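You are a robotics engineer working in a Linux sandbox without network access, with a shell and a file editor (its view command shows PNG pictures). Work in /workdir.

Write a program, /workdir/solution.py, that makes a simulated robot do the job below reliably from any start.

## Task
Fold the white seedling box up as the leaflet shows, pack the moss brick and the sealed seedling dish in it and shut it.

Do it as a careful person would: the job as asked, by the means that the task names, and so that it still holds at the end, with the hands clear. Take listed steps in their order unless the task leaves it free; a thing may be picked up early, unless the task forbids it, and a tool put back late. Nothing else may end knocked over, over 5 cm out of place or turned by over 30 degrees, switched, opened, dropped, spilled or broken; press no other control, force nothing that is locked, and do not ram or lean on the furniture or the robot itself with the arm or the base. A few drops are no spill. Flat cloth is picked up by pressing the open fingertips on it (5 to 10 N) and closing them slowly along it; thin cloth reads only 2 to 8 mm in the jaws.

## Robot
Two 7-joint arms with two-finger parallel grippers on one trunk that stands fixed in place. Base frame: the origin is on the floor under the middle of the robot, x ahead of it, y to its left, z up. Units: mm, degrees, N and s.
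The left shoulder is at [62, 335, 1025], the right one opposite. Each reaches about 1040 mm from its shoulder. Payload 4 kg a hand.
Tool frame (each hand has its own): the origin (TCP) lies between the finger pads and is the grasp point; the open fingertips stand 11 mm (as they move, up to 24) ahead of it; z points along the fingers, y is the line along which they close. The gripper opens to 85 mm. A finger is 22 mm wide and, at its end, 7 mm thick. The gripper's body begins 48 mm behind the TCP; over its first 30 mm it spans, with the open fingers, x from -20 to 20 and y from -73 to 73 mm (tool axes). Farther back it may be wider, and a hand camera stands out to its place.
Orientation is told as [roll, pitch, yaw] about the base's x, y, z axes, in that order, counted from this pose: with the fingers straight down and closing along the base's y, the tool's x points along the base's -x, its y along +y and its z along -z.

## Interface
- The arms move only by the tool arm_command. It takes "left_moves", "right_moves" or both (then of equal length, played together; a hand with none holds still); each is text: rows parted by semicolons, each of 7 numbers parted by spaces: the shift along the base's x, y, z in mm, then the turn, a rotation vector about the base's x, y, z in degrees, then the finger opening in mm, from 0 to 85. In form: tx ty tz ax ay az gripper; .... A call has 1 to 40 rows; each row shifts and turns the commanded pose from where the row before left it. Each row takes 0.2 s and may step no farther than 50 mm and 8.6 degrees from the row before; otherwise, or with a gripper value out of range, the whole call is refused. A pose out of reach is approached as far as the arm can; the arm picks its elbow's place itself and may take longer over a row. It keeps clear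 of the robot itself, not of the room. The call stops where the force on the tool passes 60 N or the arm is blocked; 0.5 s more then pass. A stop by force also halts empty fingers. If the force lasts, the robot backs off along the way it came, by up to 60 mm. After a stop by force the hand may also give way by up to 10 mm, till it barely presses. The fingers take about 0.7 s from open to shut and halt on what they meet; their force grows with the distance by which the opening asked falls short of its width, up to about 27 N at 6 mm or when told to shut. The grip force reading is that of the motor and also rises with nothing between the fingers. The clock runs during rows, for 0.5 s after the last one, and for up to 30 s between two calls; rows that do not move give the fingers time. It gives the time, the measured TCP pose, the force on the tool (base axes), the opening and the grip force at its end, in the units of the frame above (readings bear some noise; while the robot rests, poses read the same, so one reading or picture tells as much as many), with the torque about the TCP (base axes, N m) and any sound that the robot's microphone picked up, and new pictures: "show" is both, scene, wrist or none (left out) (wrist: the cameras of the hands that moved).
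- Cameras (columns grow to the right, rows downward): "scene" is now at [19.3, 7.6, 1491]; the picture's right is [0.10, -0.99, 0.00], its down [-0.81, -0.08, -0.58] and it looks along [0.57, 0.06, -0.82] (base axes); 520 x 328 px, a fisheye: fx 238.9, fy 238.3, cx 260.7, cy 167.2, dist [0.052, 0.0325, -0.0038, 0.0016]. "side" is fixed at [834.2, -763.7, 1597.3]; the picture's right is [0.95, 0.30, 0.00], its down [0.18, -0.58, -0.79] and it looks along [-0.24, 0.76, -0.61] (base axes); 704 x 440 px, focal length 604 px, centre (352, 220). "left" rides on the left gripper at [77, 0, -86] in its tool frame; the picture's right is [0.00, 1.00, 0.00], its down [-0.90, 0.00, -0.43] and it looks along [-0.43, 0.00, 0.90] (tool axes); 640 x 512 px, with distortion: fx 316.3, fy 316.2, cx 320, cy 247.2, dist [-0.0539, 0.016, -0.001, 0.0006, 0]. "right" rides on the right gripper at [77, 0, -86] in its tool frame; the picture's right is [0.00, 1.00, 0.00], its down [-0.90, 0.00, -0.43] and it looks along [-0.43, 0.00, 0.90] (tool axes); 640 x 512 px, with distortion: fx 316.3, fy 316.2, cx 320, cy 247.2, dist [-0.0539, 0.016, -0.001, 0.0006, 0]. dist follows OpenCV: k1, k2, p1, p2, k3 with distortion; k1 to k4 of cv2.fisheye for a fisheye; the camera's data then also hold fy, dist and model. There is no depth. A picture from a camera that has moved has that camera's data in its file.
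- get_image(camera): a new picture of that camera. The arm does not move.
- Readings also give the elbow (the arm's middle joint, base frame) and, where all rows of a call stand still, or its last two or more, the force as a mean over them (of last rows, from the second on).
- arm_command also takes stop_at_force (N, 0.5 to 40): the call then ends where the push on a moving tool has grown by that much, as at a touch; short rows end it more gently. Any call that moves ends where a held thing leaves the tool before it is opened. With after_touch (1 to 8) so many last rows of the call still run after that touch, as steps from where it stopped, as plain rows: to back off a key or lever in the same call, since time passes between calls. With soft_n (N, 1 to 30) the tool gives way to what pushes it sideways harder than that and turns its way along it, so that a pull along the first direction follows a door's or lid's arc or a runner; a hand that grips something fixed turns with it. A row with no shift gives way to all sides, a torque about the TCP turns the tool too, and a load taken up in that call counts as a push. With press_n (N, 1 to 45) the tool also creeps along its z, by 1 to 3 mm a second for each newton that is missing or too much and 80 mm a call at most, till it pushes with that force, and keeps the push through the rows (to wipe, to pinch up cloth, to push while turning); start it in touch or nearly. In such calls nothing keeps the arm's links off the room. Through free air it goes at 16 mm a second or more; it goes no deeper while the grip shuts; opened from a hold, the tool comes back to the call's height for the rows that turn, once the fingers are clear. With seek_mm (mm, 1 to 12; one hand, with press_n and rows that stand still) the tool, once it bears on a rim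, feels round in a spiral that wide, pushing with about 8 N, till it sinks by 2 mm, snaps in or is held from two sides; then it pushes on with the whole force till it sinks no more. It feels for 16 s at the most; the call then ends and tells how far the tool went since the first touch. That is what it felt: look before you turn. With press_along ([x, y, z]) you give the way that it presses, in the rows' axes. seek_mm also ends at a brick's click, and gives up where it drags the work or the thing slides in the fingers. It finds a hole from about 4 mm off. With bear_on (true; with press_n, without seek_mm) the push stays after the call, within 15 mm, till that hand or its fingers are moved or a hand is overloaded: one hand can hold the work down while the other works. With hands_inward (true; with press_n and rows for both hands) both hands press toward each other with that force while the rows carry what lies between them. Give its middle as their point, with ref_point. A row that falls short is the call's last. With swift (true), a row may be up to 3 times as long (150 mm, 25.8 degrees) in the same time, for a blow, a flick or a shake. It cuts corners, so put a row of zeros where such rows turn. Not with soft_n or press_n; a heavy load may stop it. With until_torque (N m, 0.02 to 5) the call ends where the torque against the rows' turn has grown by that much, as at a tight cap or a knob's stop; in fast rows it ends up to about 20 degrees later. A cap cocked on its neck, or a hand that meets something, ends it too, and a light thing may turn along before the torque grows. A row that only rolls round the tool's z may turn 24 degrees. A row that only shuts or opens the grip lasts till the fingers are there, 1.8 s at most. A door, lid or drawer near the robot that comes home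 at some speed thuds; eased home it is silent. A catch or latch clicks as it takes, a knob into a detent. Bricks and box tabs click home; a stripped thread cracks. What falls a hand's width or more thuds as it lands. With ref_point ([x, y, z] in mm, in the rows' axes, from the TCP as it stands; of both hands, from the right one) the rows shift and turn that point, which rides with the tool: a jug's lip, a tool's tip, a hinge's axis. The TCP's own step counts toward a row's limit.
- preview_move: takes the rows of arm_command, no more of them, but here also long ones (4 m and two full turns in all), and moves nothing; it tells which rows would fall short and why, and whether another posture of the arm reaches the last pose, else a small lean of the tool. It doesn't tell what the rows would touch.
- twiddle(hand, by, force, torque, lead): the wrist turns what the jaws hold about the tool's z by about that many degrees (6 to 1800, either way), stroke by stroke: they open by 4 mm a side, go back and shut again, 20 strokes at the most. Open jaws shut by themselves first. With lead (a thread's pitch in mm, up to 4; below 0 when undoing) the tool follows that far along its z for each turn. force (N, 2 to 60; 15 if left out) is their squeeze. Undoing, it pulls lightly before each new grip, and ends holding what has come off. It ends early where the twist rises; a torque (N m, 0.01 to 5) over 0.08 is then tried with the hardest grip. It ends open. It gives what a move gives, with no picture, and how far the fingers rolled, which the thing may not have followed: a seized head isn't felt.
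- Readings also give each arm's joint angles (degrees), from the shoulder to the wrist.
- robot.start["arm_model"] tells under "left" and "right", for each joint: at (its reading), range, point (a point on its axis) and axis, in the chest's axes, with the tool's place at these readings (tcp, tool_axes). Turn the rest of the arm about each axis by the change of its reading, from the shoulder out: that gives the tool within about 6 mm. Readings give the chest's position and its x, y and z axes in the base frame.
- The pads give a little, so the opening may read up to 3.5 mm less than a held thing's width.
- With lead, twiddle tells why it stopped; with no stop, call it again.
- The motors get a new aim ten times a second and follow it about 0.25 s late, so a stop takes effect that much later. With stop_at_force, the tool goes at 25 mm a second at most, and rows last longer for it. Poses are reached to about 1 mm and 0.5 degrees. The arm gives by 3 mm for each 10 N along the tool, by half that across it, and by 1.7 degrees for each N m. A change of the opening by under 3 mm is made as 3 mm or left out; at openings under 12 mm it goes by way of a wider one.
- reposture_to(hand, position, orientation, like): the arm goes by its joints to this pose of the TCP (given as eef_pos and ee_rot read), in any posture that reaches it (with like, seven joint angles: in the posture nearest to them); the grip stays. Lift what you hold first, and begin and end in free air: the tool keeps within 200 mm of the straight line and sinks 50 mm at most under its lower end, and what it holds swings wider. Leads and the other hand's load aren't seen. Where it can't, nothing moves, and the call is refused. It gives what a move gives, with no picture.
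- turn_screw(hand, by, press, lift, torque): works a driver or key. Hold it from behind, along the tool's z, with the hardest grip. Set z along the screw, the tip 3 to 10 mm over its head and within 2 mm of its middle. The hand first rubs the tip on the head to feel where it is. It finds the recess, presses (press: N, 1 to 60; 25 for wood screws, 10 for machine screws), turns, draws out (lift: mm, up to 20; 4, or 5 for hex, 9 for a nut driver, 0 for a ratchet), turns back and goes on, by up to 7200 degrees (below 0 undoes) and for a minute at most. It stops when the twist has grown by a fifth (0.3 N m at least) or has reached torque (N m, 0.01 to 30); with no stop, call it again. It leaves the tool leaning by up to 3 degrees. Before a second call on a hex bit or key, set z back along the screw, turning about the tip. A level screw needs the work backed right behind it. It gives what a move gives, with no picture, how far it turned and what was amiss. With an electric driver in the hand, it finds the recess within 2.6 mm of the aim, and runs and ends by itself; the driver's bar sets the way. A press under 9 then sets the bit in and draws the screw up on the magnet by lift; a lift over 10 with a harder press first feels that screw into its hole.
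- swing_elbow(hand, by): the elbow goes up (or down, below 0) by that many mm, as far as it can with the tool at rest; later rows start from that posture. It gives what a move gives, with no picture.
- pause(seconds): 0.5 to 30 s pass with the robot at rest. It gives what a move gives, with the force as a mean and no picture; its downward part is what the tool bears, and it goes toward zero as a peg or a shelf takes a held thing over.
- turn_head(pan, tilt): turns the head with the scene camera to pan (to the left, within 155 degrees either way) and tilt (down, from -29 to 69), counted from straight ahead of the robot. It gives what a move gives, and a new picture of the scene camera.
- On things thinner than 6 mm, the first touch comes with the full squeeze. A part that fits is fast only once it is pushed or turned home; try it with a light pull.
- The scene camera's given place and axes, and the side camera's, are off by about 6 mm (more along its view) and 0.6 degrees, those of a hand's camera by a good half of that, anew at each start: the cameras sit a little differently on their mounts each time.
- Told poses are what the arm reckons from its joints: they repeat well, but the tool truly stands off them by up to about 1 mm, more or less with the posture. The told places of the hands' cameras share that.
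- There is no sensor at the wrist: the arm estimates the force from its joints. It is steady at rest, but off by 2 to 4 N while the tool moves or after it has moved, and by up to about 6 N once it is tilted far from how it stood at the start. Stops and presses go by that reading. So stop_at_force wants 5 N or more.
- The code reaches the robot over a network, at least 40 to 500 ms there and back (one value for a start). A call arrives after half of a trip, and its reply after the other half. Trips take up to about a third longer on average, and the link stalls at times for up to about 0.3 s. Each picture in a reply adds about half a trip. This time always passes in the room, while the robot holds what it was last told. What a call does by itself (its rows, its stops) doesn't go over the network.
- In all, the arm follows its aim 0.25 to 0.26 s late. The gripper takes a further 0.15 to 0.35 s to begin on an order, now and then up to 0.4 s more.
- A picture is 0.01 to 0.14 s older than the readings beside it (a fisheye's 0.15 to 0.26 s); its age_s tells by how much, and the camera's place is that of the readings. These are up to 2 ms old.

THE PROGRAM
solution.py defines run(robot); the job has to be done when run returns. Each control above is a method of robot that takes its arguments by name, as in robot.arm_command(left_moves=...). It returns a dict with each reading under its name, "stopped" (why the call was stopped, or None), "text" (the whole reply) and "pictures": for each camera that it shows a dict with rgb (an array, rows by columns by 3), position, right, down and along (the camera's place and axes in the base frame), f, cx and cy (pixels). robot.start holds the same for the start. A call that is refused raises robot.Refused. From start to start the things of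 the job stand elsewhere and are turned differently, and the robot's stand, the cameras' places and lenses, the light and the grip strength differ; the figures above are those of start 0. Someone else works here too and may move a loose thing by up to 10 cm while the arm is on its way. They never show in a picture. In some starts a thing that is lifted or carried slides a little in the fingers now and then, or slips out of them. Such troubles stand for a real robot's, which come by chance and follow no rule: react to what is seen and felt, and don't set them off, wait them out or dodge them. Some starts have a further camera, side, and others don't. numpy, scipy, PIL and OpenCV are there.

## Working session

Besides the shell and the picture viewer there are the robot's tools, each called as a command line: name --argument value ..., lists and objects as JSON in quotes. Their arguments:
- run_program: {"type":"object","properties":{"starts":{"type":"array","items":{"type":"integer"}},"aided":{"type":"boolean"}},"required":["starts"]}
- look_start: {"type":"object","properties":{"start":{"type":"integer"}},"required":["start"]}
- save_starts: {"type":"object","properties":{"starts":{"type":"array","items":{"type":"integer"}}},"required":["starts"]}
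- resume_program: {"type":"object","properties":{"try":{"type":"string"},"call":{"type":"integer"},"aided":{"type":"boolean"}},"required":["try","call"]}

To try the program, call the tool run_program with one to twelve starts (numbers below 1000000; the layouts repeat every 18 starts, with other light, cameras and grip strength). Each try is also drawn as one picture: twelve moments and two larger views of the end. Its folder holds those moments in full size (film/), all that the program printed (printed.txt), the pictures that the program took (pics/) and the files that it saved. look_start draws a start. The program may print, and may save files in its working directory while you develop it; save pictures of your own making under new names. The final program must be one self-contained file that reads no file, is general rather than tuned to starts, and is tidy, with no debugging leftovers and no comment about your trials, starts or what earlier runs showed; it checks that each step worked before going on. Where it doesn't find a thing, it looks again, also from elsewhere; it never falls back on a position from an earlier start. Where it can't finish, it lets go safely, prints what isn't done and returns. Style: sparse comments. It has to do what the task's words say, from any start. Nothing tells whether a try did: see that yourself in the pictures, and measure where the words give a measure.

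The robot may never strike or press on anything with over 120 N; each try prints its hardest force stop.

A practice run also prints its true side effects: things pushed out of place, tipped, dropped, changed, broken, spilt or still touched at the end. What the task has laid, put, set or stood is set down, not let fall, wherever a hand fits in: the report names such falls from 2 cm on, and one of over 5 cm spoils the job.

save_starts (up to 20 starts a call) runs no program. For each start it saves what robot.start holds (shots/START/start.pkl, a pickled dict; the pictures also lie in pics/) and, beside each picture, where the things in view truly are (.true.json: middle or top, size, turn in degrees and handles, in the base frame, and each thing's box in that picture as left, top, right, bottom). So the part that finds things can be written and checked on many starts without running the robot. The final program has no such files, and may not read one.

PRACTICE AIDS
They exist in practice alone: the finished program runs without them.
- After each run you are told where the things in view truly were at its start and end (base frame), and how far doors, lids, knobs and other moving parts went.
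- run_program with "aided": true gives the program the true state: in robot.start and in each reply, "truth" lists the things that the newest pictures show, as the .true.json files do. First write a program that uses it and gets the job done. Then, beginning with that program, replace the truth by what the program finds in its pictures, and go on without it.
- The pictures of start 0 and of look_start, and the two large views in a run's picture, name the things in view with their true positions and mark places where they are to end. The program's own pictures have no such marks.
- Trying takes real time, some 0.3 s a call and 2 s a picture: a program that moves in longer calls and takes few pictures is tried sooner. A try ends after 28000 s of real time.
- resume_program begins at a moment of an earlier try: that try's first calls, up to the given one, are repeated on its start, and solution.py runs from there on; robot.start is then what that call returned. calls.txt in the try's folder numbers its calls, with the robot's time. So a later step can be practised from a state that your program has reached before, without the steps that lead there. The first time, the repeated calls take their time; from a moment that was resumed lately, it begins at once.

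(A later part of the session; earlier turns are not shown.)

run_program --starts '[20,22,24,7,29,12,33,16]' --aided true

```text
start 20: the program ran to its end; ended at 62 s after 21 calls; force stops 0; side effects: none; picture: runs/067_start20/film.png
truly, at the start (base frame, mm): white seedling box middle [450.0, -210.0, 741.0], turned -100.0 degrees; moss brick middle [593.0, -421.0, 748.0], turned 22.0 degrees; white seedling box inside top [452.0, -211.0, 743.0], turned -100.0 degrees; sealed seedling dish middle [388.0, -416.0, 748.0], turned 162.0 degrees; black gauge tube middle [425.0, -670.0, 762.0], turned 90.0 degrees; orange float middle [355.0, -670.0, 773.0], turned 90.0 degrees; clear dome middle [555.0, -590.0, 790.0], turned -90.0 degrees; red vent plug middle [395.0, -600.0, 750.0], turned 90.0 degrees; red vent plug middle [395.0, -535.0, 750.0], turned 90.0 degrees; white seedling box left front ear middle [380.0, -90.0, 741.0], turned to -0.0 degrees (shut 90.0, open 0.0); white seedling box left side middle [468.0, -105.0, 741.0], turned to 0.0 degrees (shut 90.0, open 0.0); white seedling box wall top middle [340.0, -192.0, 741.0], turned to -0.0 degrees (shut 90.0, open 0.0); white seedling box front wall middle [364.0, -196.0, 741.0], turned to -0.0 degrees (shut 90.0, open 0.0); white seedling box inner wall middle [317.0, -188.0, 741.0], turned to 0.0 degrees (shut 90.0, open 0.0); green water tray middle [475.0, -840.0, 757.0], turned -90.0 degrees; white seedling box left back ear middle [553.0, -120.0, 741.0], turned to 0.0 degrees (shut 90.0, open 0.0)
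truly, at the end (base frame, mm): white seedling box middle [450.0, -210.0, 741.0], turned -100.0 degrees; moss brick middle [593.0, -421.0, 748.0], turned 22.0 degrees; white seedling box inside top [452.0, -211.0, 743.0], turned -100.0 degrees; sealed seedling dish middle [388.0, -416.0, 748.0], turned 162.0 degrees; white seedling box right side middle [432.0, -316.0, 741.0], turned to 0.0 degrees (shut 90.0, open 0.0); white seedling box right front ear middle [344.0, -301.0, 741.0], turned to -0.0 degrees (shut 90.0, open 0.0); red vent plug middle [395.0, -535.0, 750.0], turned 90.0 degrees; white seedling box right back ear middle [517.0, -330.0, 741.0], turned to 0.0 degrees (shut 90.0, open 0.0); clear dome middle [555.0, -590.0, 790.0], turned -90.0 degrees; red vent plug middle [395.0, -600.0, 750.0], turned 90.0 degrees; white seedling box front wall middle [364.0, -196.0, 741.0], turned to -0.0 degrees (shut 90.0, open 0.0); white seedling box right lid wing middle [603.0, -335.0, 741.0], turned to 0.0 degrees (shut 90.0, open 0.0); white seedling box back wall middle [536.0, -225.0, 741.0], turned to -0.0 degrees (shut 90.0, open 0.0); white seedling box wall top middle [340.0, -192.0, 741.0], turned to -0.0 degrees (shut 90.0, open 0.0); white seedling box inner wall middle [317.0, -188.0, 741.0], turned to 0.0 degrees (shut 90.0, open 0.0); orange float middle [355.0, -670.0, 773.0], turned 90.0 degrees
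truly, parts that move: white seedling box left front ear turns from 90 (shut) to 0 (open) degrees: -0 at the start, -0 to -0 on the way, -0 at the end; white seedling box left side turns from 90 (shut) to 0 (open) degrees: 0 at the start, 0 to 0 on the way, 0 at the end; white seedling box wall top turns from 90 (shut) to 0 (open) degrees: -0 at the start, -0 to -0 on the way, -0 at the end; white seedling box front wall turns from 90 (shut) to 0 (open) degrees: -0 at the start, -0 to -0 on the way, -0 at the end; white seedling box inner wall turns from 90 (shut) to 0 (open) degrees: 0 at the start, 0 to 0 on the way, 0 at the end; white seedling box left back ear turns from 90 (shut) to 0 (open) degrees: 0 at the start, 0 to 0 on the way, 0 at the end; white seedling box right side turns from 90 (shut) to 0 (open) degrees: 0 at the start, 0 to 0 on the way, 0 at the end; white seedling box right front ear turns from 90 (shut) to 0 (open) degrees: -0 at the start, -0 to -0 on the way, -0 at the end
61.5 [30, 20]

start 22: the program ran to its end; ended at 58 s after 21 calls; force stops 0; side effects: none; picture: runs/067_start22/film.png
truly, at the start (base frame, mm): white seedling box middle [535.0, -4.0, 741.0], turned -8.0 degrees; moss brick middle [497.0, -197.0, 748.0], turned -144.0 degrees; white seedling box inside top [536.0, -2.0, 743.0], turned -8.0 degrees; sealed seedling dish middle [643.0, -217.0, 748.0], turned 85.0 degrees; white seedling box lid middle [559.0, 164.0, 741.0], turned to -0.0 degrees (shut 90.0, open 0.0); white seedling box back wall middle [547.0, 83.0, 741.0], turned to -0.0 degrees (shut 90.0, open 0.0); white seedling box left lid wing middle [463.0, 180.0, 741.0], turned to 0.0 degrees (shut 90.0, open 0.0); white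 seedling box left back ear middle [441.0, 97.0, 741.0], turned to 0.0 degrees (shut 90.0, open 0.0); white seedling box lid flap middle [569.0, 241.0, 741.0], turned to 0.0 degrees (shut 90.0, open 0.0); white seedling box right lid wing middle [655.0, 153.0, 741.0], turned to 0.0 degrees (shut 90.0, open 0.0); white seedling box right back ear middle [653.0, 67.0, 741.0], turned to 0.0 degrees (shut 90.0, open 0.0); white seedling box left side middle [429.0, 11.0, 741.0], turned to 0.0 degrees (shut 90.0, open 0.0); white seedling box right side middle [641.0, -18.0, 741.0], turned to 0.0 degrees (shut 90.0, open 0.0); box leaflet middle [779.0, 263.0, 873.0], turned -47.0 degrees; white seedling box front wall middle [523.0, -90.0, 741.0], turned to -0.0 degrees (shut 90.0, open 0.0); white seedling box left front ear middle [417.0, -77.0, 741.0], turned to -0.0 degrees (shut 90.0, open 0.0)
truly, at the end (base frame, mm): white seedling box middle [535.0, -4.0, 741.0], turned -8.0 degrees; moss brick middle [497.0, -197.0, 748.0], turned -144.0 degrees; white seedling box inside top [536.0, -2.0, 743.0], turned -8.0 degrees; sealed seedling dish middle [643.0, -217.0, 748.0], turned 85.0 degrees; white seedling box left lid wing middle [463.0, 180.0, 741.0], turned to 0.0 degrees (shut 90.0, open 0.0); white seedling box lid flap middle [569.0, 241.0, 741.0], turned to 0.0 degrees (shut 90.0, open 0.0); white seedling box lid middle [559.0, 164.0, 741.0], turned to -0.0 degrees (shut 90.0, open 0.0); white seedling box inner wall middle [517.0, -137.0, 741.0], turned to 0.0 degrees (shut 90.0, open 0.0); red vent plug middle [693.0, -276.0, 750.0], turned 135.0 degrees; white seedling box left back ear middle [441.0, 97.0, 741.0], turned to 0.0 degrees (shut 90.0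, open 0.0); white seedling box wall top middle [520.0, -114.0, 741.0], turned to -0.0 degrees (shut 90.0, open 0.0); white seedling box left front ear middle [417.0, -77.0, 741.0], turned to -0.0 degrees (shut 90.0, open 0.0); white seedling box front wall middle [523.0, -90.0, 741.0], turned to -0.0 degrees (shut 90.0, open 0.0)
truly, parts that move: white seedling box lid turns from 90 (shut) to 0 (open) degrees: -0 at the start, -0 to -0 on the way, -0 at the end; white seedling box back wall turns from 90 (shut) to 0 (open) degrees: -0 at the start, -0 to -0 on the way, -0 at the end; white seedling box left lid wing turns from 90 (shut) to 0 (open) degrees: 0 at the start, 0 to 0 on the way, 0 at the end; white seedling box left back ear turns from 90 (shut) to 0 (open) degrees: 0 at the start, 0 to 0 on the way, 0 at the end; white seedling box lid flap turns from 90 (shut) to 0 (open) degrees: 0 at the start, 0 to 0 on the way, 0 at the end; white seedling box right lid wing turns from 90 (shut) to 0 (open) degrees: 0 at the start, 0 to 0 on the way, 0 at the end; white seedling box right back ear turns from 90 (shut) to 0 (open) degrees: 0 at the start, 0 to 0 on the way, 0 at the end; white seedling box left side turns from 90 (shut) to 0 (open) degrees: 0 at the start, 0 to 0 on the way, 0 at the end
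57.9 [22, 26]

start 24: the program ran to its end; ended at 54 s after 21 calls; force stops 0; side effects: none; picture: runs/067_start24/film.png
truly, at the start (base frame, mm): white seedling box middle [493.0, 127.0, 741.0], turned 106.0 degrees; moss brick middle [702.0, -97.0, 748.0], turned 62.0 degrees; white seedling box inside top [491.0, 127.0, 743.0], turned 106.0 degrees; sealed seedling dish middle [393.0, -163.0, 748.0], turned -93.0 degrees; white seedling box right side middle [463.0, 230.0, 741.0], turned to 0.0 degrees (shut 90.0, open 0.0); white seedling box right front ear middle [549.0, 255.0, 741.0], turned to -0.0 degrees (shut 90.0, open 0.0); white seedling box right back ear middle [380.0, 206.0, 741.0], turned to 0.0 degrees (shut 90.0, open 0.0); white seedling box front wall middle [577.0, 152.0, 741.0], turned to -0.0 degrees (shut 90.0, open 0.0); white seedling box wall top middle [600.0, 158.0, 741.0], turned to -0.0 degrees (shut 90.0, open 0.0); white seedling box inner wall middle [622.0, 165.0, 741.0], turned to 0.0 degrees (shut 90.0, open 0.0); white seedling box back wall middle [409.0, 103.0, 741.0], turned to -0.0 degrees (shut 90.0, open 0.0); red vent plug middle [445.0, -335.0, 750.0], turned 90.0 degrees; clear dome middle [605.0, -390.0, 790.0], turned -90.0 degrees; white seedling box right lid wing middle [301.0, 173.0, 741.0], turned to 0.0 degrees (shut 90.0, open 0.0); white seedling box left side middle [523.0, 24.0, 741.0], turned to 0.0 degrees (shut 90.0, open 0.0); white seedling box left back ear middle [439.0, 1.0, 741.0], turned to 0.0 degrees (shut 90.0, open 0.0)
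truly, at the end (base frame, mm): white seedling box middle [493.0, 127.0, 741.0], turned 106.0 degrees; moss brick middle [702.0, -97.0, 748.0], turned 62.0 degrees; white seedling box inside top [491.0, 127.0, 743.0], turned 106.0 degrees; sealed seedling dish middle [393.0, -163.0, 748.0], turned -93.0 degrees; orange float middle [405.0, -470.0, 773.0], turned 90.0 degrees; red vent plug middle [445.0, -400.0, 750.0], turned 90.0 degrees; red vent plug middle [445.0, -335.0, 750.0], turned 90.0 degrees; black gauge tube middle [475.0, -470.0, 762.0], turned 90.0 degrees; clear dome middle [605.0, -390.0, 790.0], turned -90.0 degrees; white seedling box right side middle [463.0, 230.0, 741.0], turned to 0.0 degrees (shut 90.0, open 0.0); white seedling box right back ear middle [380.0, 206.0, 741.0], turned to 0.0 degrees (shut 90.0, open 0.0); white seedling box right front ear middle [549.0, 255.0, 741.0], turned to -0.0 degrees (shut 90.0, open 0.0); white seedling box right lid wing middle [301.0, 173.0, 741.0], turned to 0.0 degrees (shut 90.0, open 0.0); green water tray middle [525.0, -640.0, 757.0], turned -90.0 degrees; white seedling box back wall middle [409.0, 103.0, 741.0], turned to -0.0 degrees (shut 90.0, open 0.0); white seedling box front wall middle [577.0, 152.0, 741.0], turned to -0.0 degrees (shut 90.0, open 0.0)
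truly, parts that move: white seedling box right side turns from 90 (shut) to 0 (open) degrees: 0 at the start, 0 to 0 on the way, 0 at the end; white seedling box right front ear turns from 90 (shut) to 0 (open) degrees: -0 at the start, -0 to -0 on the way, -0 at the end; white seedling box right back ear turns from 90 (shut) to 0 (open) degrees: 0 at the start, 0 to 0 on the way, 0 at the end; white seedling box front wall turns from 90 (shut) to 0 (open) degrees: -0 at the start, -0 to -0 on the way, -0 at the end; white seedling box wall top turns from 90 (shut) to 0 (open) degrees: -0 at the start, -0 to -0 on the way, -0 at the end; white seedling box inner wall turns from 90 (shut) to 0 (open) degrees: 0 at the start, 0 to 0 on the way, 0 at the end; white seedling box back wall turns from 90 (shut) to 0 (open) degrees: -0 at the start, -0 to -0 on the way, -0 at the end; white seedling box right lid wing turns from 90 (shut) to 0 (open) degrees: 0 at the start, 0 to 0 on the way, 0 at the end
53.5 [27, 34]

start 7: the program ran to its end; ended at 61 s after 21 calls; force stops 0; side effects: none; picture: runs/067_start7/film.png
truly, at the start (base frame, mm): white seedling box middle [413.0, 76.0, 741.0], turned -58.0 degrees; moss brick middle [501.0, -96.0, 748.0], turned -133.0 degrees; white seedling box inside top [414.0, 77.0, 743.0], turned -58.0 degrees; sealed seedling dish middle [567.0, -169.0, 748.0], turned -145.0 degrees; white seedling box left lid wing middle [507.0, 250.0, 741.0], turned to 0.0 degrees (shut 90.0, open 0.0); white seedling box lid middle [556.0, 166.0, 741.0], turned to -0.0 degrees (shut 90.0, open 0.0); white seedling box left back ear middle [430.0, 213.0, 741.0], turned to 0.0 degrees (shut 90.0, open 0.0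); white seedling box back wall middle [487.0, 123.0, 741.0], turned to -0.0 degrees (shut 90.0, open 0.0); white seedling box lid flap middle [622.0, 207.0, 741.0], turned to 0.0 degrees (shut 90.0, open 0.0); white seedling box left side middle [356.0, 167.0, 741.0], turned to 0.0 degrees (shut 90.0, open 0.0); white seedling box right lid wing middle [610.0, 85.0, 741.0], turned to 0.0 degrees (shut 90.0, open 0.0); white seedling box right back ear middle [543.0, 32.0, 741.0], turned to 0.0 degrees (shut 90.0, open 0.0); box leaflet middle [754.0, 353.0, 873.0], turned -47.0 degrees; red vent plug middle [693.0, -205.0, 750.0], turned 135.0 degrees; white seedling box right front ear middle [394.0, -62.0, 741.0], turned to -0.0 degrees (shut 90.0, open 0.0); white seedling box right side middle [470.0, -15.0, 741.0], turned to 0.0 degrees (shut 90.0, open 0.0)
truly, at the end (base frame, mm): white seedling box middle [413.0, 76.0, 741.0], turned -58.0 degrees; moss brick middle [501.0, -96.0, 748.0], turned -133.0 degrees; white seedling box inside top [414.0, 77.0, 743.0], turned -58.0 degrees; sealed seedling dish middle [567.0, -169.0, 748.0], turned -145.0 degrees; white seedling box left lid wing middle [507.0, 250.0, 741.0], turned to 0.0 degrees (shut 90.0, open 0.0); white seedling box left back ear middle [430.0, 213.0, 741.0], turned to 0.0 degrees (shut 90.0, open 0.0); white seedling box left side middle [356.0, 167.0, 741.0], turned to 0.0 degrees (shut 90.0, open 0.0); box leaflet middle [754.0, 353.0, 873.0], turned -47.0 degrees; white seedling box lid middle [556.0, 166.0, 741.0], turned to -0.0 degrees (shut 90.0, open 0.0); white seedling box back wall middle [487.0, 123.0, 741.0], turned to -0.0 degrees (shut 90.0, open 0.0); white seedling box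 lid flap middle [622.0, 207.0, 741.0], turned to 0.0 degrees (shut 90.0, open 0.0); white seedling box left front ear middle [281.0, 120.0, 741.0], turned to -0.0 degrees (shut 90.0, open 0.0)
truly, parts that move: white seedling box left lid wing turns from 90 (shut) to 0 (open) degrees: 0 at the start, 0 to 0 on the way, 0 at the end; white seedling box lid turns from 90 (shut) to 0 (open) degrees: -0 at the start, -0 to -0 on the way, -0 at the end; white seedling box left back ear turns from 90 (shut) to 0 (open) degrees: 0 at the start, 0 to 0 on the way, 0 at the end; white seedling box back wall turns from 90 (shut) to 0 (open) degrees: -0 at the start, -0 to -0 on the way, -0 at the end; white seedling box lid flap turns from 90 (shut) to 0 (open) degrees: 0 at the start, 0 to 0 on the way, 0 at the end; white seedling box left side turns from 90 (shut) to 0 (open) degrees: 0 at the start, 0 to 0 on the way, 0 at the end; white seedling box right lid wing turns from 90 (shut) to 0 (open) degrees: 0 at the start, 0 to 0 on the way, 0 at the end; white seedling box right back ear turns from 90 (shut) to 0 (open) degrees: 0 at the start, 0 to 0 on the way, 0 at the end
60.9 [30, 35]

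start 29: the program ran to its end; ended at 48 s after 21 calls; force stops 0; side effects: none; picture: runs/067_start29/film.png
truly, at the start (base frame, mm): white seedling box middle [498.0, 238.0, 741.0], turned -63.0 degrees; moss brick middle [588.0, 35.0, 748.0], turned 18.0 degrees; white seedling box inside top [499.0, 239.0, 743.0], turned -63.0 degrees; sealed seedling dish middle [785.0, 162.0, 748.0], turned -120.0 degrees; white seedling box left back ear middle [525.0, 373.0, 741.0], turned to 0.0 degrees (shut 90.0, open 0.0); white seedling box left side middle [448.0, 333.0, 741.0], turned to 0.0 degrees (shut 90.0, open 0.0); white seedling box left lid wing middle [605.0, 403.0, 741.0], turned to 0.0 degrees (shut 90.0, open 0.0); white seedling box left front ear middle [370.0, 292.0, 741.0], turned to -0.0 degrees (shut 90.0, open 0.0); white seedling box back wall middle [575.0, 278.0, 741.0], turned to -0.0 degrees (shut 90.0, open 0.0); white seedling box lid middle [648.0, 316.0, 741.0], turned to -0.0 degrees (shut 90.0, open 0.0); box leaflet middle [771.0, 498.0, 873.0], turned -45.0 degrees; white seedling box front wall middle [420.0, 198.0, 741.0], turned to -0.0 degrees (shut 90.0, open 0.0); white seedling box wall top middle [399.0, 186.0, 741.0], turned to -0.0 degrees (shut 90.0, open 0.0); white seedling box inner wall middle [378.0, 176.0, 741.0], turned to 0.0 degrees (shut 90.0, open 0.0); white seedling box lid flap middle [717.0, 352.0, 741.0], turned to 0.0 degrees (shut 90.0, open 0.0); white seedling box right back ear middle [624.0, 183.0, 741.0], turned to 0.0 degrees (shut 90.0, open 0.0)
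truly, at the end (base frame, mm): white seedling box middle [498.0, 238.0, 741.0], turned -63.0 degrees; moss brick middle [588.0, 35.0, 748.0], turned 18.0 degrees; white seedling box inside top [499.0, 239.0, 743.0], turned -63.0 degrees; sealed seedling dish middle [785.0, 162.0, 748.0], turned -120.0 degrees; white seedling box left side middle [448.0, 333.0, 741.0], turned to 0.0 degrees (shut 90.0, open 0.0); white seedling box left front ear middle [370.0, 292.0, 741.0], turned to -0.0 degrees (shut 90.0, open 0.0); white seedling box left back ear middle [525.0, 373.0, 741.0], turned to 0.0 degrees (shut 90.0, open 0.0); white seedling box left lid wing middle [605.0, 403.0, 741.0], turned to 0.0 degrees (shut 90.0, open 0.0); white seedling box front wall middle [420.0, 198.0, 741.0], turned to -0.0 degrees (shut 90.0, open 0.0); white seedling box back wall middle [575.0, 278.0, 741.0], turned to -0.0 degrees (shut 90.0, open 0.0); white seedling box wall top middle [399.0, 186.0, 741.0], turned to -0.0 degrees (shut 90.0, open 0.0); white seedling box inner wall middle [378.0, 176.0, 741.0], turned to 0.0 degrees (shut 90.0, open 0.0); white seedling box lid middle [648.0, 316.0, 741.0], turned to -0.0 degrees (shut 90.0, open 0.0); white seedling box right side middle [547.0, 143.0, 741.0], turned to 0.0 degrees (shut 90.0, open 0.0); white seedling box right front ear middle [468.0, 102.0, 741.0], turned to -0.0 degrees (shut 90.0, open 0.0); white seedling box right back ear middle [624.0, 183.0, 741.0], turned to 0.0 degrees (shut 90.0, open 0.0)
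truly, parts that move: white seedling box left back ear turns from 90 (shut) to 0 (open) degrees: 0 at the start, 0 to 0 on the way, 0 at the end; white seedling box left side turns from 90 (shut) to 0 (open) degrees: 0 at the start, 0 to 0 on the way, 0 at the end; white seedling box left lid wing turns from 90 (shut) to 0 (open) degrees: 0 at the start, 0 to 0 on the way, 0 at the end; white seedling box left front ear turns from 90 (shut) to 0 (open) degrees: -0 at the start, -0 to -0 on the way, -0 at the end; white seedling box back wall turns from 90 (shut) to 0 (open) degrees: -0 at the start, -0 to -0 on the way, -0 at the end; white seedling box lid turns from 90 (shut) to 0 (open) degrees: -0 at the start, -0 to -0 on the way, -0 at the end; white seedling box front wall turns from 90 (shut) to 0 (open) degrees: -0 at the start, -0 to -0 on the way, -0 at the end; white seedling box wall top turns from 90 (shut) to 0 (open) degrees: -0 at the start, -0 to -0 on the way, -0 at the end
48.1 [20, 27]

start 12: the program ran to its end; ended at 56 s after 21 calls; force stops 0; side effects: none; picture: runs/067_start12/film.png
truly, at the start (base frame, mm): white seedling box middle [451.0, 204.0, 741.0], turned -21.0 degrees; moss brick middle [694.0, -1.0, 748.0], turned 154.0 degrees; white seedling box inside top [452.0, 206.0, 743.0], turned -21.0 degrees; sealed seedling dish middle [716.0, 113.0, 748.0], turned -140.0 degrees; white seedling box lid middle [513.0, 362.0, 741.0], turned to -0.0 degrees (shut 90.0, open 0.0); white seedling box lid flap middle [541.0, 434.0, 741.0], turned to 0.0 degrees (shut 90.0, open 0.0); white seedling box back wall middle [483.0, 285.0, 741.0], turned to -0.0 degrees (shut 90.0, open 0.0); white seedling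 box right lid wing middle [604.0, 329.0, 741.0], turned to 0.0 degrees (shut 90.0, open 0.0); white seedling box left lid wing middle [423.0, 399.0, 741.0], turned to 0.0 degrees (shut 90.0, open 0.0); white seedling box right back ear middle [582.0, 246.0, 741.0], turned to 0.0 degrees (shut 90.0, open 0.0); white seedling box left back ear middle [383.0, 323.0, 741.0], turned to 0.0 degrees (shut 90.0, open 0.0); white seedling box right side middle [551.0, 165.0, 741.0], turned to 0.0 degrees (shut 90.0, open 0.0); white seedling box left side middle [352.0, 243.0, 741.0], turned to 0.0 degrees (shut 90.0, open 0.0); box leaflet middle [803.0, 404.0, 873.0], turned -54.0 degrees; white seedling box front wall middle [420.0, 123.0, 741.0], turned to -0.0 degrees (shut 90.0, open 0.0); white seedling box right front ear middle [519.0, 82.0, 741.0], turned to -0.0 degrees (shut 90.0, open 0.0)
truly, at the end (base frame, mm): white seedling box middle [451.0, 204.0, 741.0], turned -21.0 degrees; moss brick middle [694.0, -1.0, 748.0], turned 154.0 degrees; white seedling box inside top [452.0, 206.0, 743.0], turned -21.0 degrees; sealed seedling dish middle [716.0, 113.0, 748.0], turned -140.0 degrees; white seedling box left lid wing middle [423.0, 399.0, 741.0], turned to 0.0 degrees (shut 90.0, open 0.0); white seedling box left back ear middle [383.0, 323.0, 741.0], turned to 0.0 degrees (shut 90.0, open 0.0); white seedling box lid middle [513.0, 362.0, 741.0], turned to -0.0 degrees (shut 90.0, open 0.0); white seedling box back wall middle [483.0, 285.0, 741.0], turned to -0.0 degrees (shut 90.0, open 0.0); white seedling box lid flap middle [541.0, 434.0, 741.0], turned to 0.0 degrees (shut 90.0, open 0.0); white seedling box left side middle [352.0, 243.0, 741.0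], turned to 0.0 degrees (shut 90.0, open 0.0); white seedling box right lid wing middle [604.0, 329.0, 741.0], turned to 0.0 degrees (shut 90.0, open 0.0); white seedling box right back ear middle [582.0, 246.0, 741.0], turned to 0.0 degrees (shut 90.0, open 0.0); white seedling box left front ear middle [319.0, 160.0, 741.0], turned to -0.0 degrees (shut 90.0, open 0.0); white seedling box right side middle [551.0, 165.0, 741.0], turned to 0.0 degrees (shut 90.0, open 0.0); white seedling box front wall middle [420.0, 123.0, 741.0], turned to -0.0 degrees (shut 90.0, open 0.0); white seedling box wall top middle [411.0, 100.0, 741.0], turned to -0.0 degrees (shut 90.0, open 0.0)
truly, parts that move: white seedling box lid turns from 90 (shut) to 0 (open) degrees: -0 at the start, -0 to -0 on the way, -0 at the end; white seedling box lid flap turns from 90 (shut) to 0 (open) degrees: 0 at the start, 0 to 0 on the way, 0 at the end; white seedling box back wall turns from 90 (shut) to 0 (open) degrees: -0 at the start, -0 to -0 on the way, -0 at the end; white seedling box right lid wing turns from 90 (shut) to 0 (open) degrees: 0 at the start, 0 to 0 on the way, 0 at the end; white seedling box left lid wing turns from 90 (shut) to 0 (open) degrees: 0 at the start, 0 to 0 on the way, 0 at the end; white seedling box right back ear turns from 90 (shut) to 0 (open) degrees: 0 at the start, 0 to 0 on the way, 0 at the end; white seedling box left back ear turns from 90 (shut) to 0 (open) degrees: 0 at the start, 0 to 0 on the way, 0 at the end; white seedling box right side turns from 90 (shut) to 0 (open) degrees: 0 at the start, 0 to 0 on the way, 0 at the end
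55.6 [23, 30]

start 33: the program ran to its end; ended at 55 s after 21 calls; force stops 0; side effects: none; picture: runs/067_start33/film.png
truly, at the start (base frame, mm): white seedling box middle [420.0, 136.0, 741.0], turned -107.0 degrees; moss brick middle [512.0, -130.0, 748.0], turned -8.0 degrees; white seedling box inside top [421.0, 135.0, 743.0], turned -107.0 degrees; sealed seedling dish middle [668.0, -118.0, 748.0], turned 83.0 degrees; white seedling box left back ear middle [534.0, 212.0, 741.0], turned to 0.0 degrees (shut 90.0, open 0.0); white seedling box left side middle [452.0, 238.0, 741.0], turned to 0.0 degrees (shut 90.0, open 0.0); white seedling box back wall middle [503.0, 110.0, 741.0], turned to -0.0 degrees (shut 90.0, open 0.0); white seedling box left lid wing middle [613.0, 177.0, 741.0], turned to 0.0 degrees (shut 90.0, open 0.0); red vent plug middle [445.0, -235.0, 750.0], turned 90.0 degrees; white seedling box left front ear middle [367.0, 264.0, 741.0], turned to -0.0 degrees (shut 90.0, open 0.0); white seedling box lid middle [581.0, 85.0, 741.0], turned to -0.0 degrees (shut 90.0, open 0.0); white seedling box front wall middle [336.0, 162.0, 741.0], turned to -0.0 degrees (shut 90.0, open 0.0); red vent plug middle [445.0, -300.0, 750.0], turned 90.0 degrees; white seedling box wall top middle [313.0, 169.0, 741.0], turned to -0.0 degrees (shut 90.0, open 0.0); clear dome middle [605.0, -290.0, 790.0], turned -90.0 degrees; white seedling box right back ear middle [470.0, 8.0, 741.0], turned to 0.0 degrees (shut 90.0, open 0.0)
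truly, at the end (base frame, mm): white seedling box middle [420.0, 136.0, 741.0], turned -107.0 degrees; moss brick middle [512.0, -130.0, 748.0], turned -8.0 degrees; white seedling box inside top [421.0, 135.0, 743.0], turned -107.0 degrees; sealed seedling dish middle [668.0, -118.0, 748.0], turned 83.0 degrees; orange float middle [405.0, -370.0, 773.0], turned 90.0 degrees; black gauge tube middle [475.0, -370.0, 762.0], turned 90.0 degrees; red vent plug middle [445.0, -300.0, 750.0], turned 90.0 degrees; white seedling box left front ear middle [367.0, 264.0, 741.0], turned to -0.0 degrees (shut 90.0, open 0.0); red vent plug middle [445.0, -235.0, 750.0], turned 90.0 degrees; clear dome middle [605.0, -290.0, 790.0], turned -90.0 degrees; white seedling box left side middle [452.0, 238.0, 741.0], turned to 0.0 degrees (shut 90.0, open 0.0); green water tray middle [525.0, -540.0, 757.0], turned -90.0 degrees; white seedling box left back ear middle [534.0, 212.0, 741.0], turned to 0.0 degrees (shut 90.0, open 0.0); white seedling box front wall middle [336.0, 162.0, 741.0], turned to -0.0 degrees (shut 90.0, open 0.0); white seedling box wall top middle [313.0, 169.0, 741.0], turned to -0.0 degrees (shut 90.0, open 0.0); white seedling box inner wall middle [291.0, 176.0, 741.0], turned to -0.0 degrees (shut 90.0, open 0.0)
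truly, parts that move: white seedling box left back ear turns from 90 (shut) to 0 (open) degrees: 0 at the start, 0 to 0 on the way, 0 at the end; white seedling box left side turns from 90 (shut) to 0 (open) degrees: 0 at the start, 0 to 0 on the way, 0 at the end; white seedling box back wall turns from 90 (shut) to 0 (open) degrees: -0 at the start, -0 to -0 on the way, -0 at the end; white seedling box left lid wing turns from 90 (shut) to 0 (open) degrees: 0 at the start, 0 to 0 on the way, 0 at the end; white seedling box left front ear turns from 90 (shut) to 0 (open) degrees: -0 at the start, -0 to -0 on the way, -0 at the end; white seedling box lid turns from 90 (shut) to 0 (open) degrees: -0 at the start, -0 to -0 on the way, -0 at the end; white seedling box front wall turns from 90 (shut) to 0 (open) degrees: -0 at the start, -0 to -0 on the way, -0 at the end; white seedling box wall top turns from 90 (shut) to 0 (open) degrees: -0 at the start, -0 to -0 on the way, -0 at the end
54.9 [25, 33]

start 16: the program ran to its end; ended at 55 s after 21 calls; force stops 0; side effects: none; picture: runs/067_start16/film.png
truly, at the start (base frame, mm): white seedling box middle [383.0, -232.0, 741.0], turned -115.0 degrees; moss brick middle [332.0, -479.0, 748.0], turned 49.0 degrees; white seedling box inside top [384.0, -232.0, 743.0], turned -115.0 degrees; sealed seedling dish middle [600.0, -475.0, 748.0], turned 46.0 degrees; clear dome middle [505.0, -640.0, 790.0], turned -90.0 degrees; red vent plug middle [345.0, -585.0, 750.0], turned 90.0 degrees; red vent plug middle [345.0, -650.0, 750.0], turned 90.0 degrees; white seedling box right lid wing middle [497.0, -393.0, 741.0], turned to 0.0 degrees (shut 90.0, open 0.0); black gauge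 tube middle [375.0, -720.0, 762.0], turned 90.0 degrees; white seedling box left side middle [428.0, -135.0, 741.0], turned to 0.0 degrees (shut 90.0, open 0.0); white seedling box left back ear middle [506.0, -172.0, 741.0], turned to 0.0 degrees (shut 90.0, open 0.0); white seedling box left front ear middle [347.0, -97.0, 741.0], turned to -0.0 degrees (shut 90.0, open 0.0); white seedling box right back ear middle [416.0, -365.0, 741.0], turned to 0.0 degrees (shut 90.0, open 0.0); white seedling box lid flap middle [606.0, -336.0, 741.0], turned to 0.0 degrees (shut 90.0, open 0.0); white seedling box left lid wing middle [579.0, -217.0, 741.0], turned to 0.0 degrees (shut 90.0, open 0.0); white seedling box back wall middle [462.0, -269.0, 741.0], turned to -0.0 degrees (shut 90.0, open 0.0)
truly, at the end (base frame, mm): white seedling box middle [383.0, -232.0, 741.0], turned -115.0 degrees; moss brick middle [332.0, -479.0, 748.0], turned 49.0 degrees; white seedling box inside top [384.0, -232.0, 743.0], turned -115.0 degrees; sealed seedling dish middle [600.0, -475.0, 748.0], turned 46.0 degrees; white seedling box right back ear middle [416.0, -365.0, 741.0], turned to 0.0 degrees (shut 90.0, open 0.0); white seedling box right lid wing middle [497.0, -393.0, 741.0], turned to 0.0 degrees (shut 90.0, open 0.0); white seedling box right side middle [337.0, -329.0, 741.0], turned to 0.0 degrees (shut 90.0, open 0.0); white seedling box back wall middle [462.0, -269.0, 741.0], turned to -0.0 degrees (shut 90.0, open 0.0); white seedling box lid middle [536.0, -303.0, 741.0], turned to -0.0 degrees (shut 90.0, open 0.0); white seedling box right front ear middle [257.0, -291.0, 741.0], turned to -0.0 degrees (shut 90.0, open 0.0); red vent plug middle [345.0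, -585.0, 750.0], turned 90.0 degrees; white seedling box lid flap middle [606.0, -336.0, 741.0], turned to 0.0 degrees (shut 90.0, open 0.0); clear dome middle [505.0, -640.0, 790.0], turned -90.0 degrees; white seedling box front wall middle [304.0, -195.0, 741.0], turned to -0.0 degrees (shut 90.0, open 0.0); white seedling box left back ear middle [506.0, -172.0, 741.0], turned to 0.0 degrees (shut 90.0, open 0.0); white seedling box left lid wing middle [579.0, -217.0, 741.0], turned to 0.0 degrees (shut 90.0, open 0.0)
truly, parts that move: white seedling box right lid wing turns from 90 (shut) to 0 (open) degrees: 0 at the start, 0 to 0 on the way, 0 at the end; white seedling box left side turns from 90 (shut) to 0 (open) degrees: 0 at the start, 0 to 0 on the way, 0 at the end; white seedling box left back ear turns from 90 (shut) to 0 (open) degrees: 0 at the start, 0 to 0 on the way, 0 at the end; white seedling box left front ear turns from 90 (shut) to 0 (open) degrees: -0 at the start, -0 to -0 on the way, -0 at the end; white seedling box right back ear turns from 90 (shut) to 0 (open) degrees: 0 at the start, 0 to 0 on the way, 0 at the end; white seedling box lid flap turns from 90 (shut) to 0 (open) degrees: 0 at the start, 0 to 0 on the way, 0 at the end; white seedling box left lid wing turns from 90 (shut) to 0 (open) degrees: 0 at the start, 0 to 0 on the way, 0 at the end; white seedling box back wall turns from 90 (shut) to 0 (open) degrees: -0 at the start, -0 to -0 on the way, -0 at the end
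54.9 [31, 26]
```

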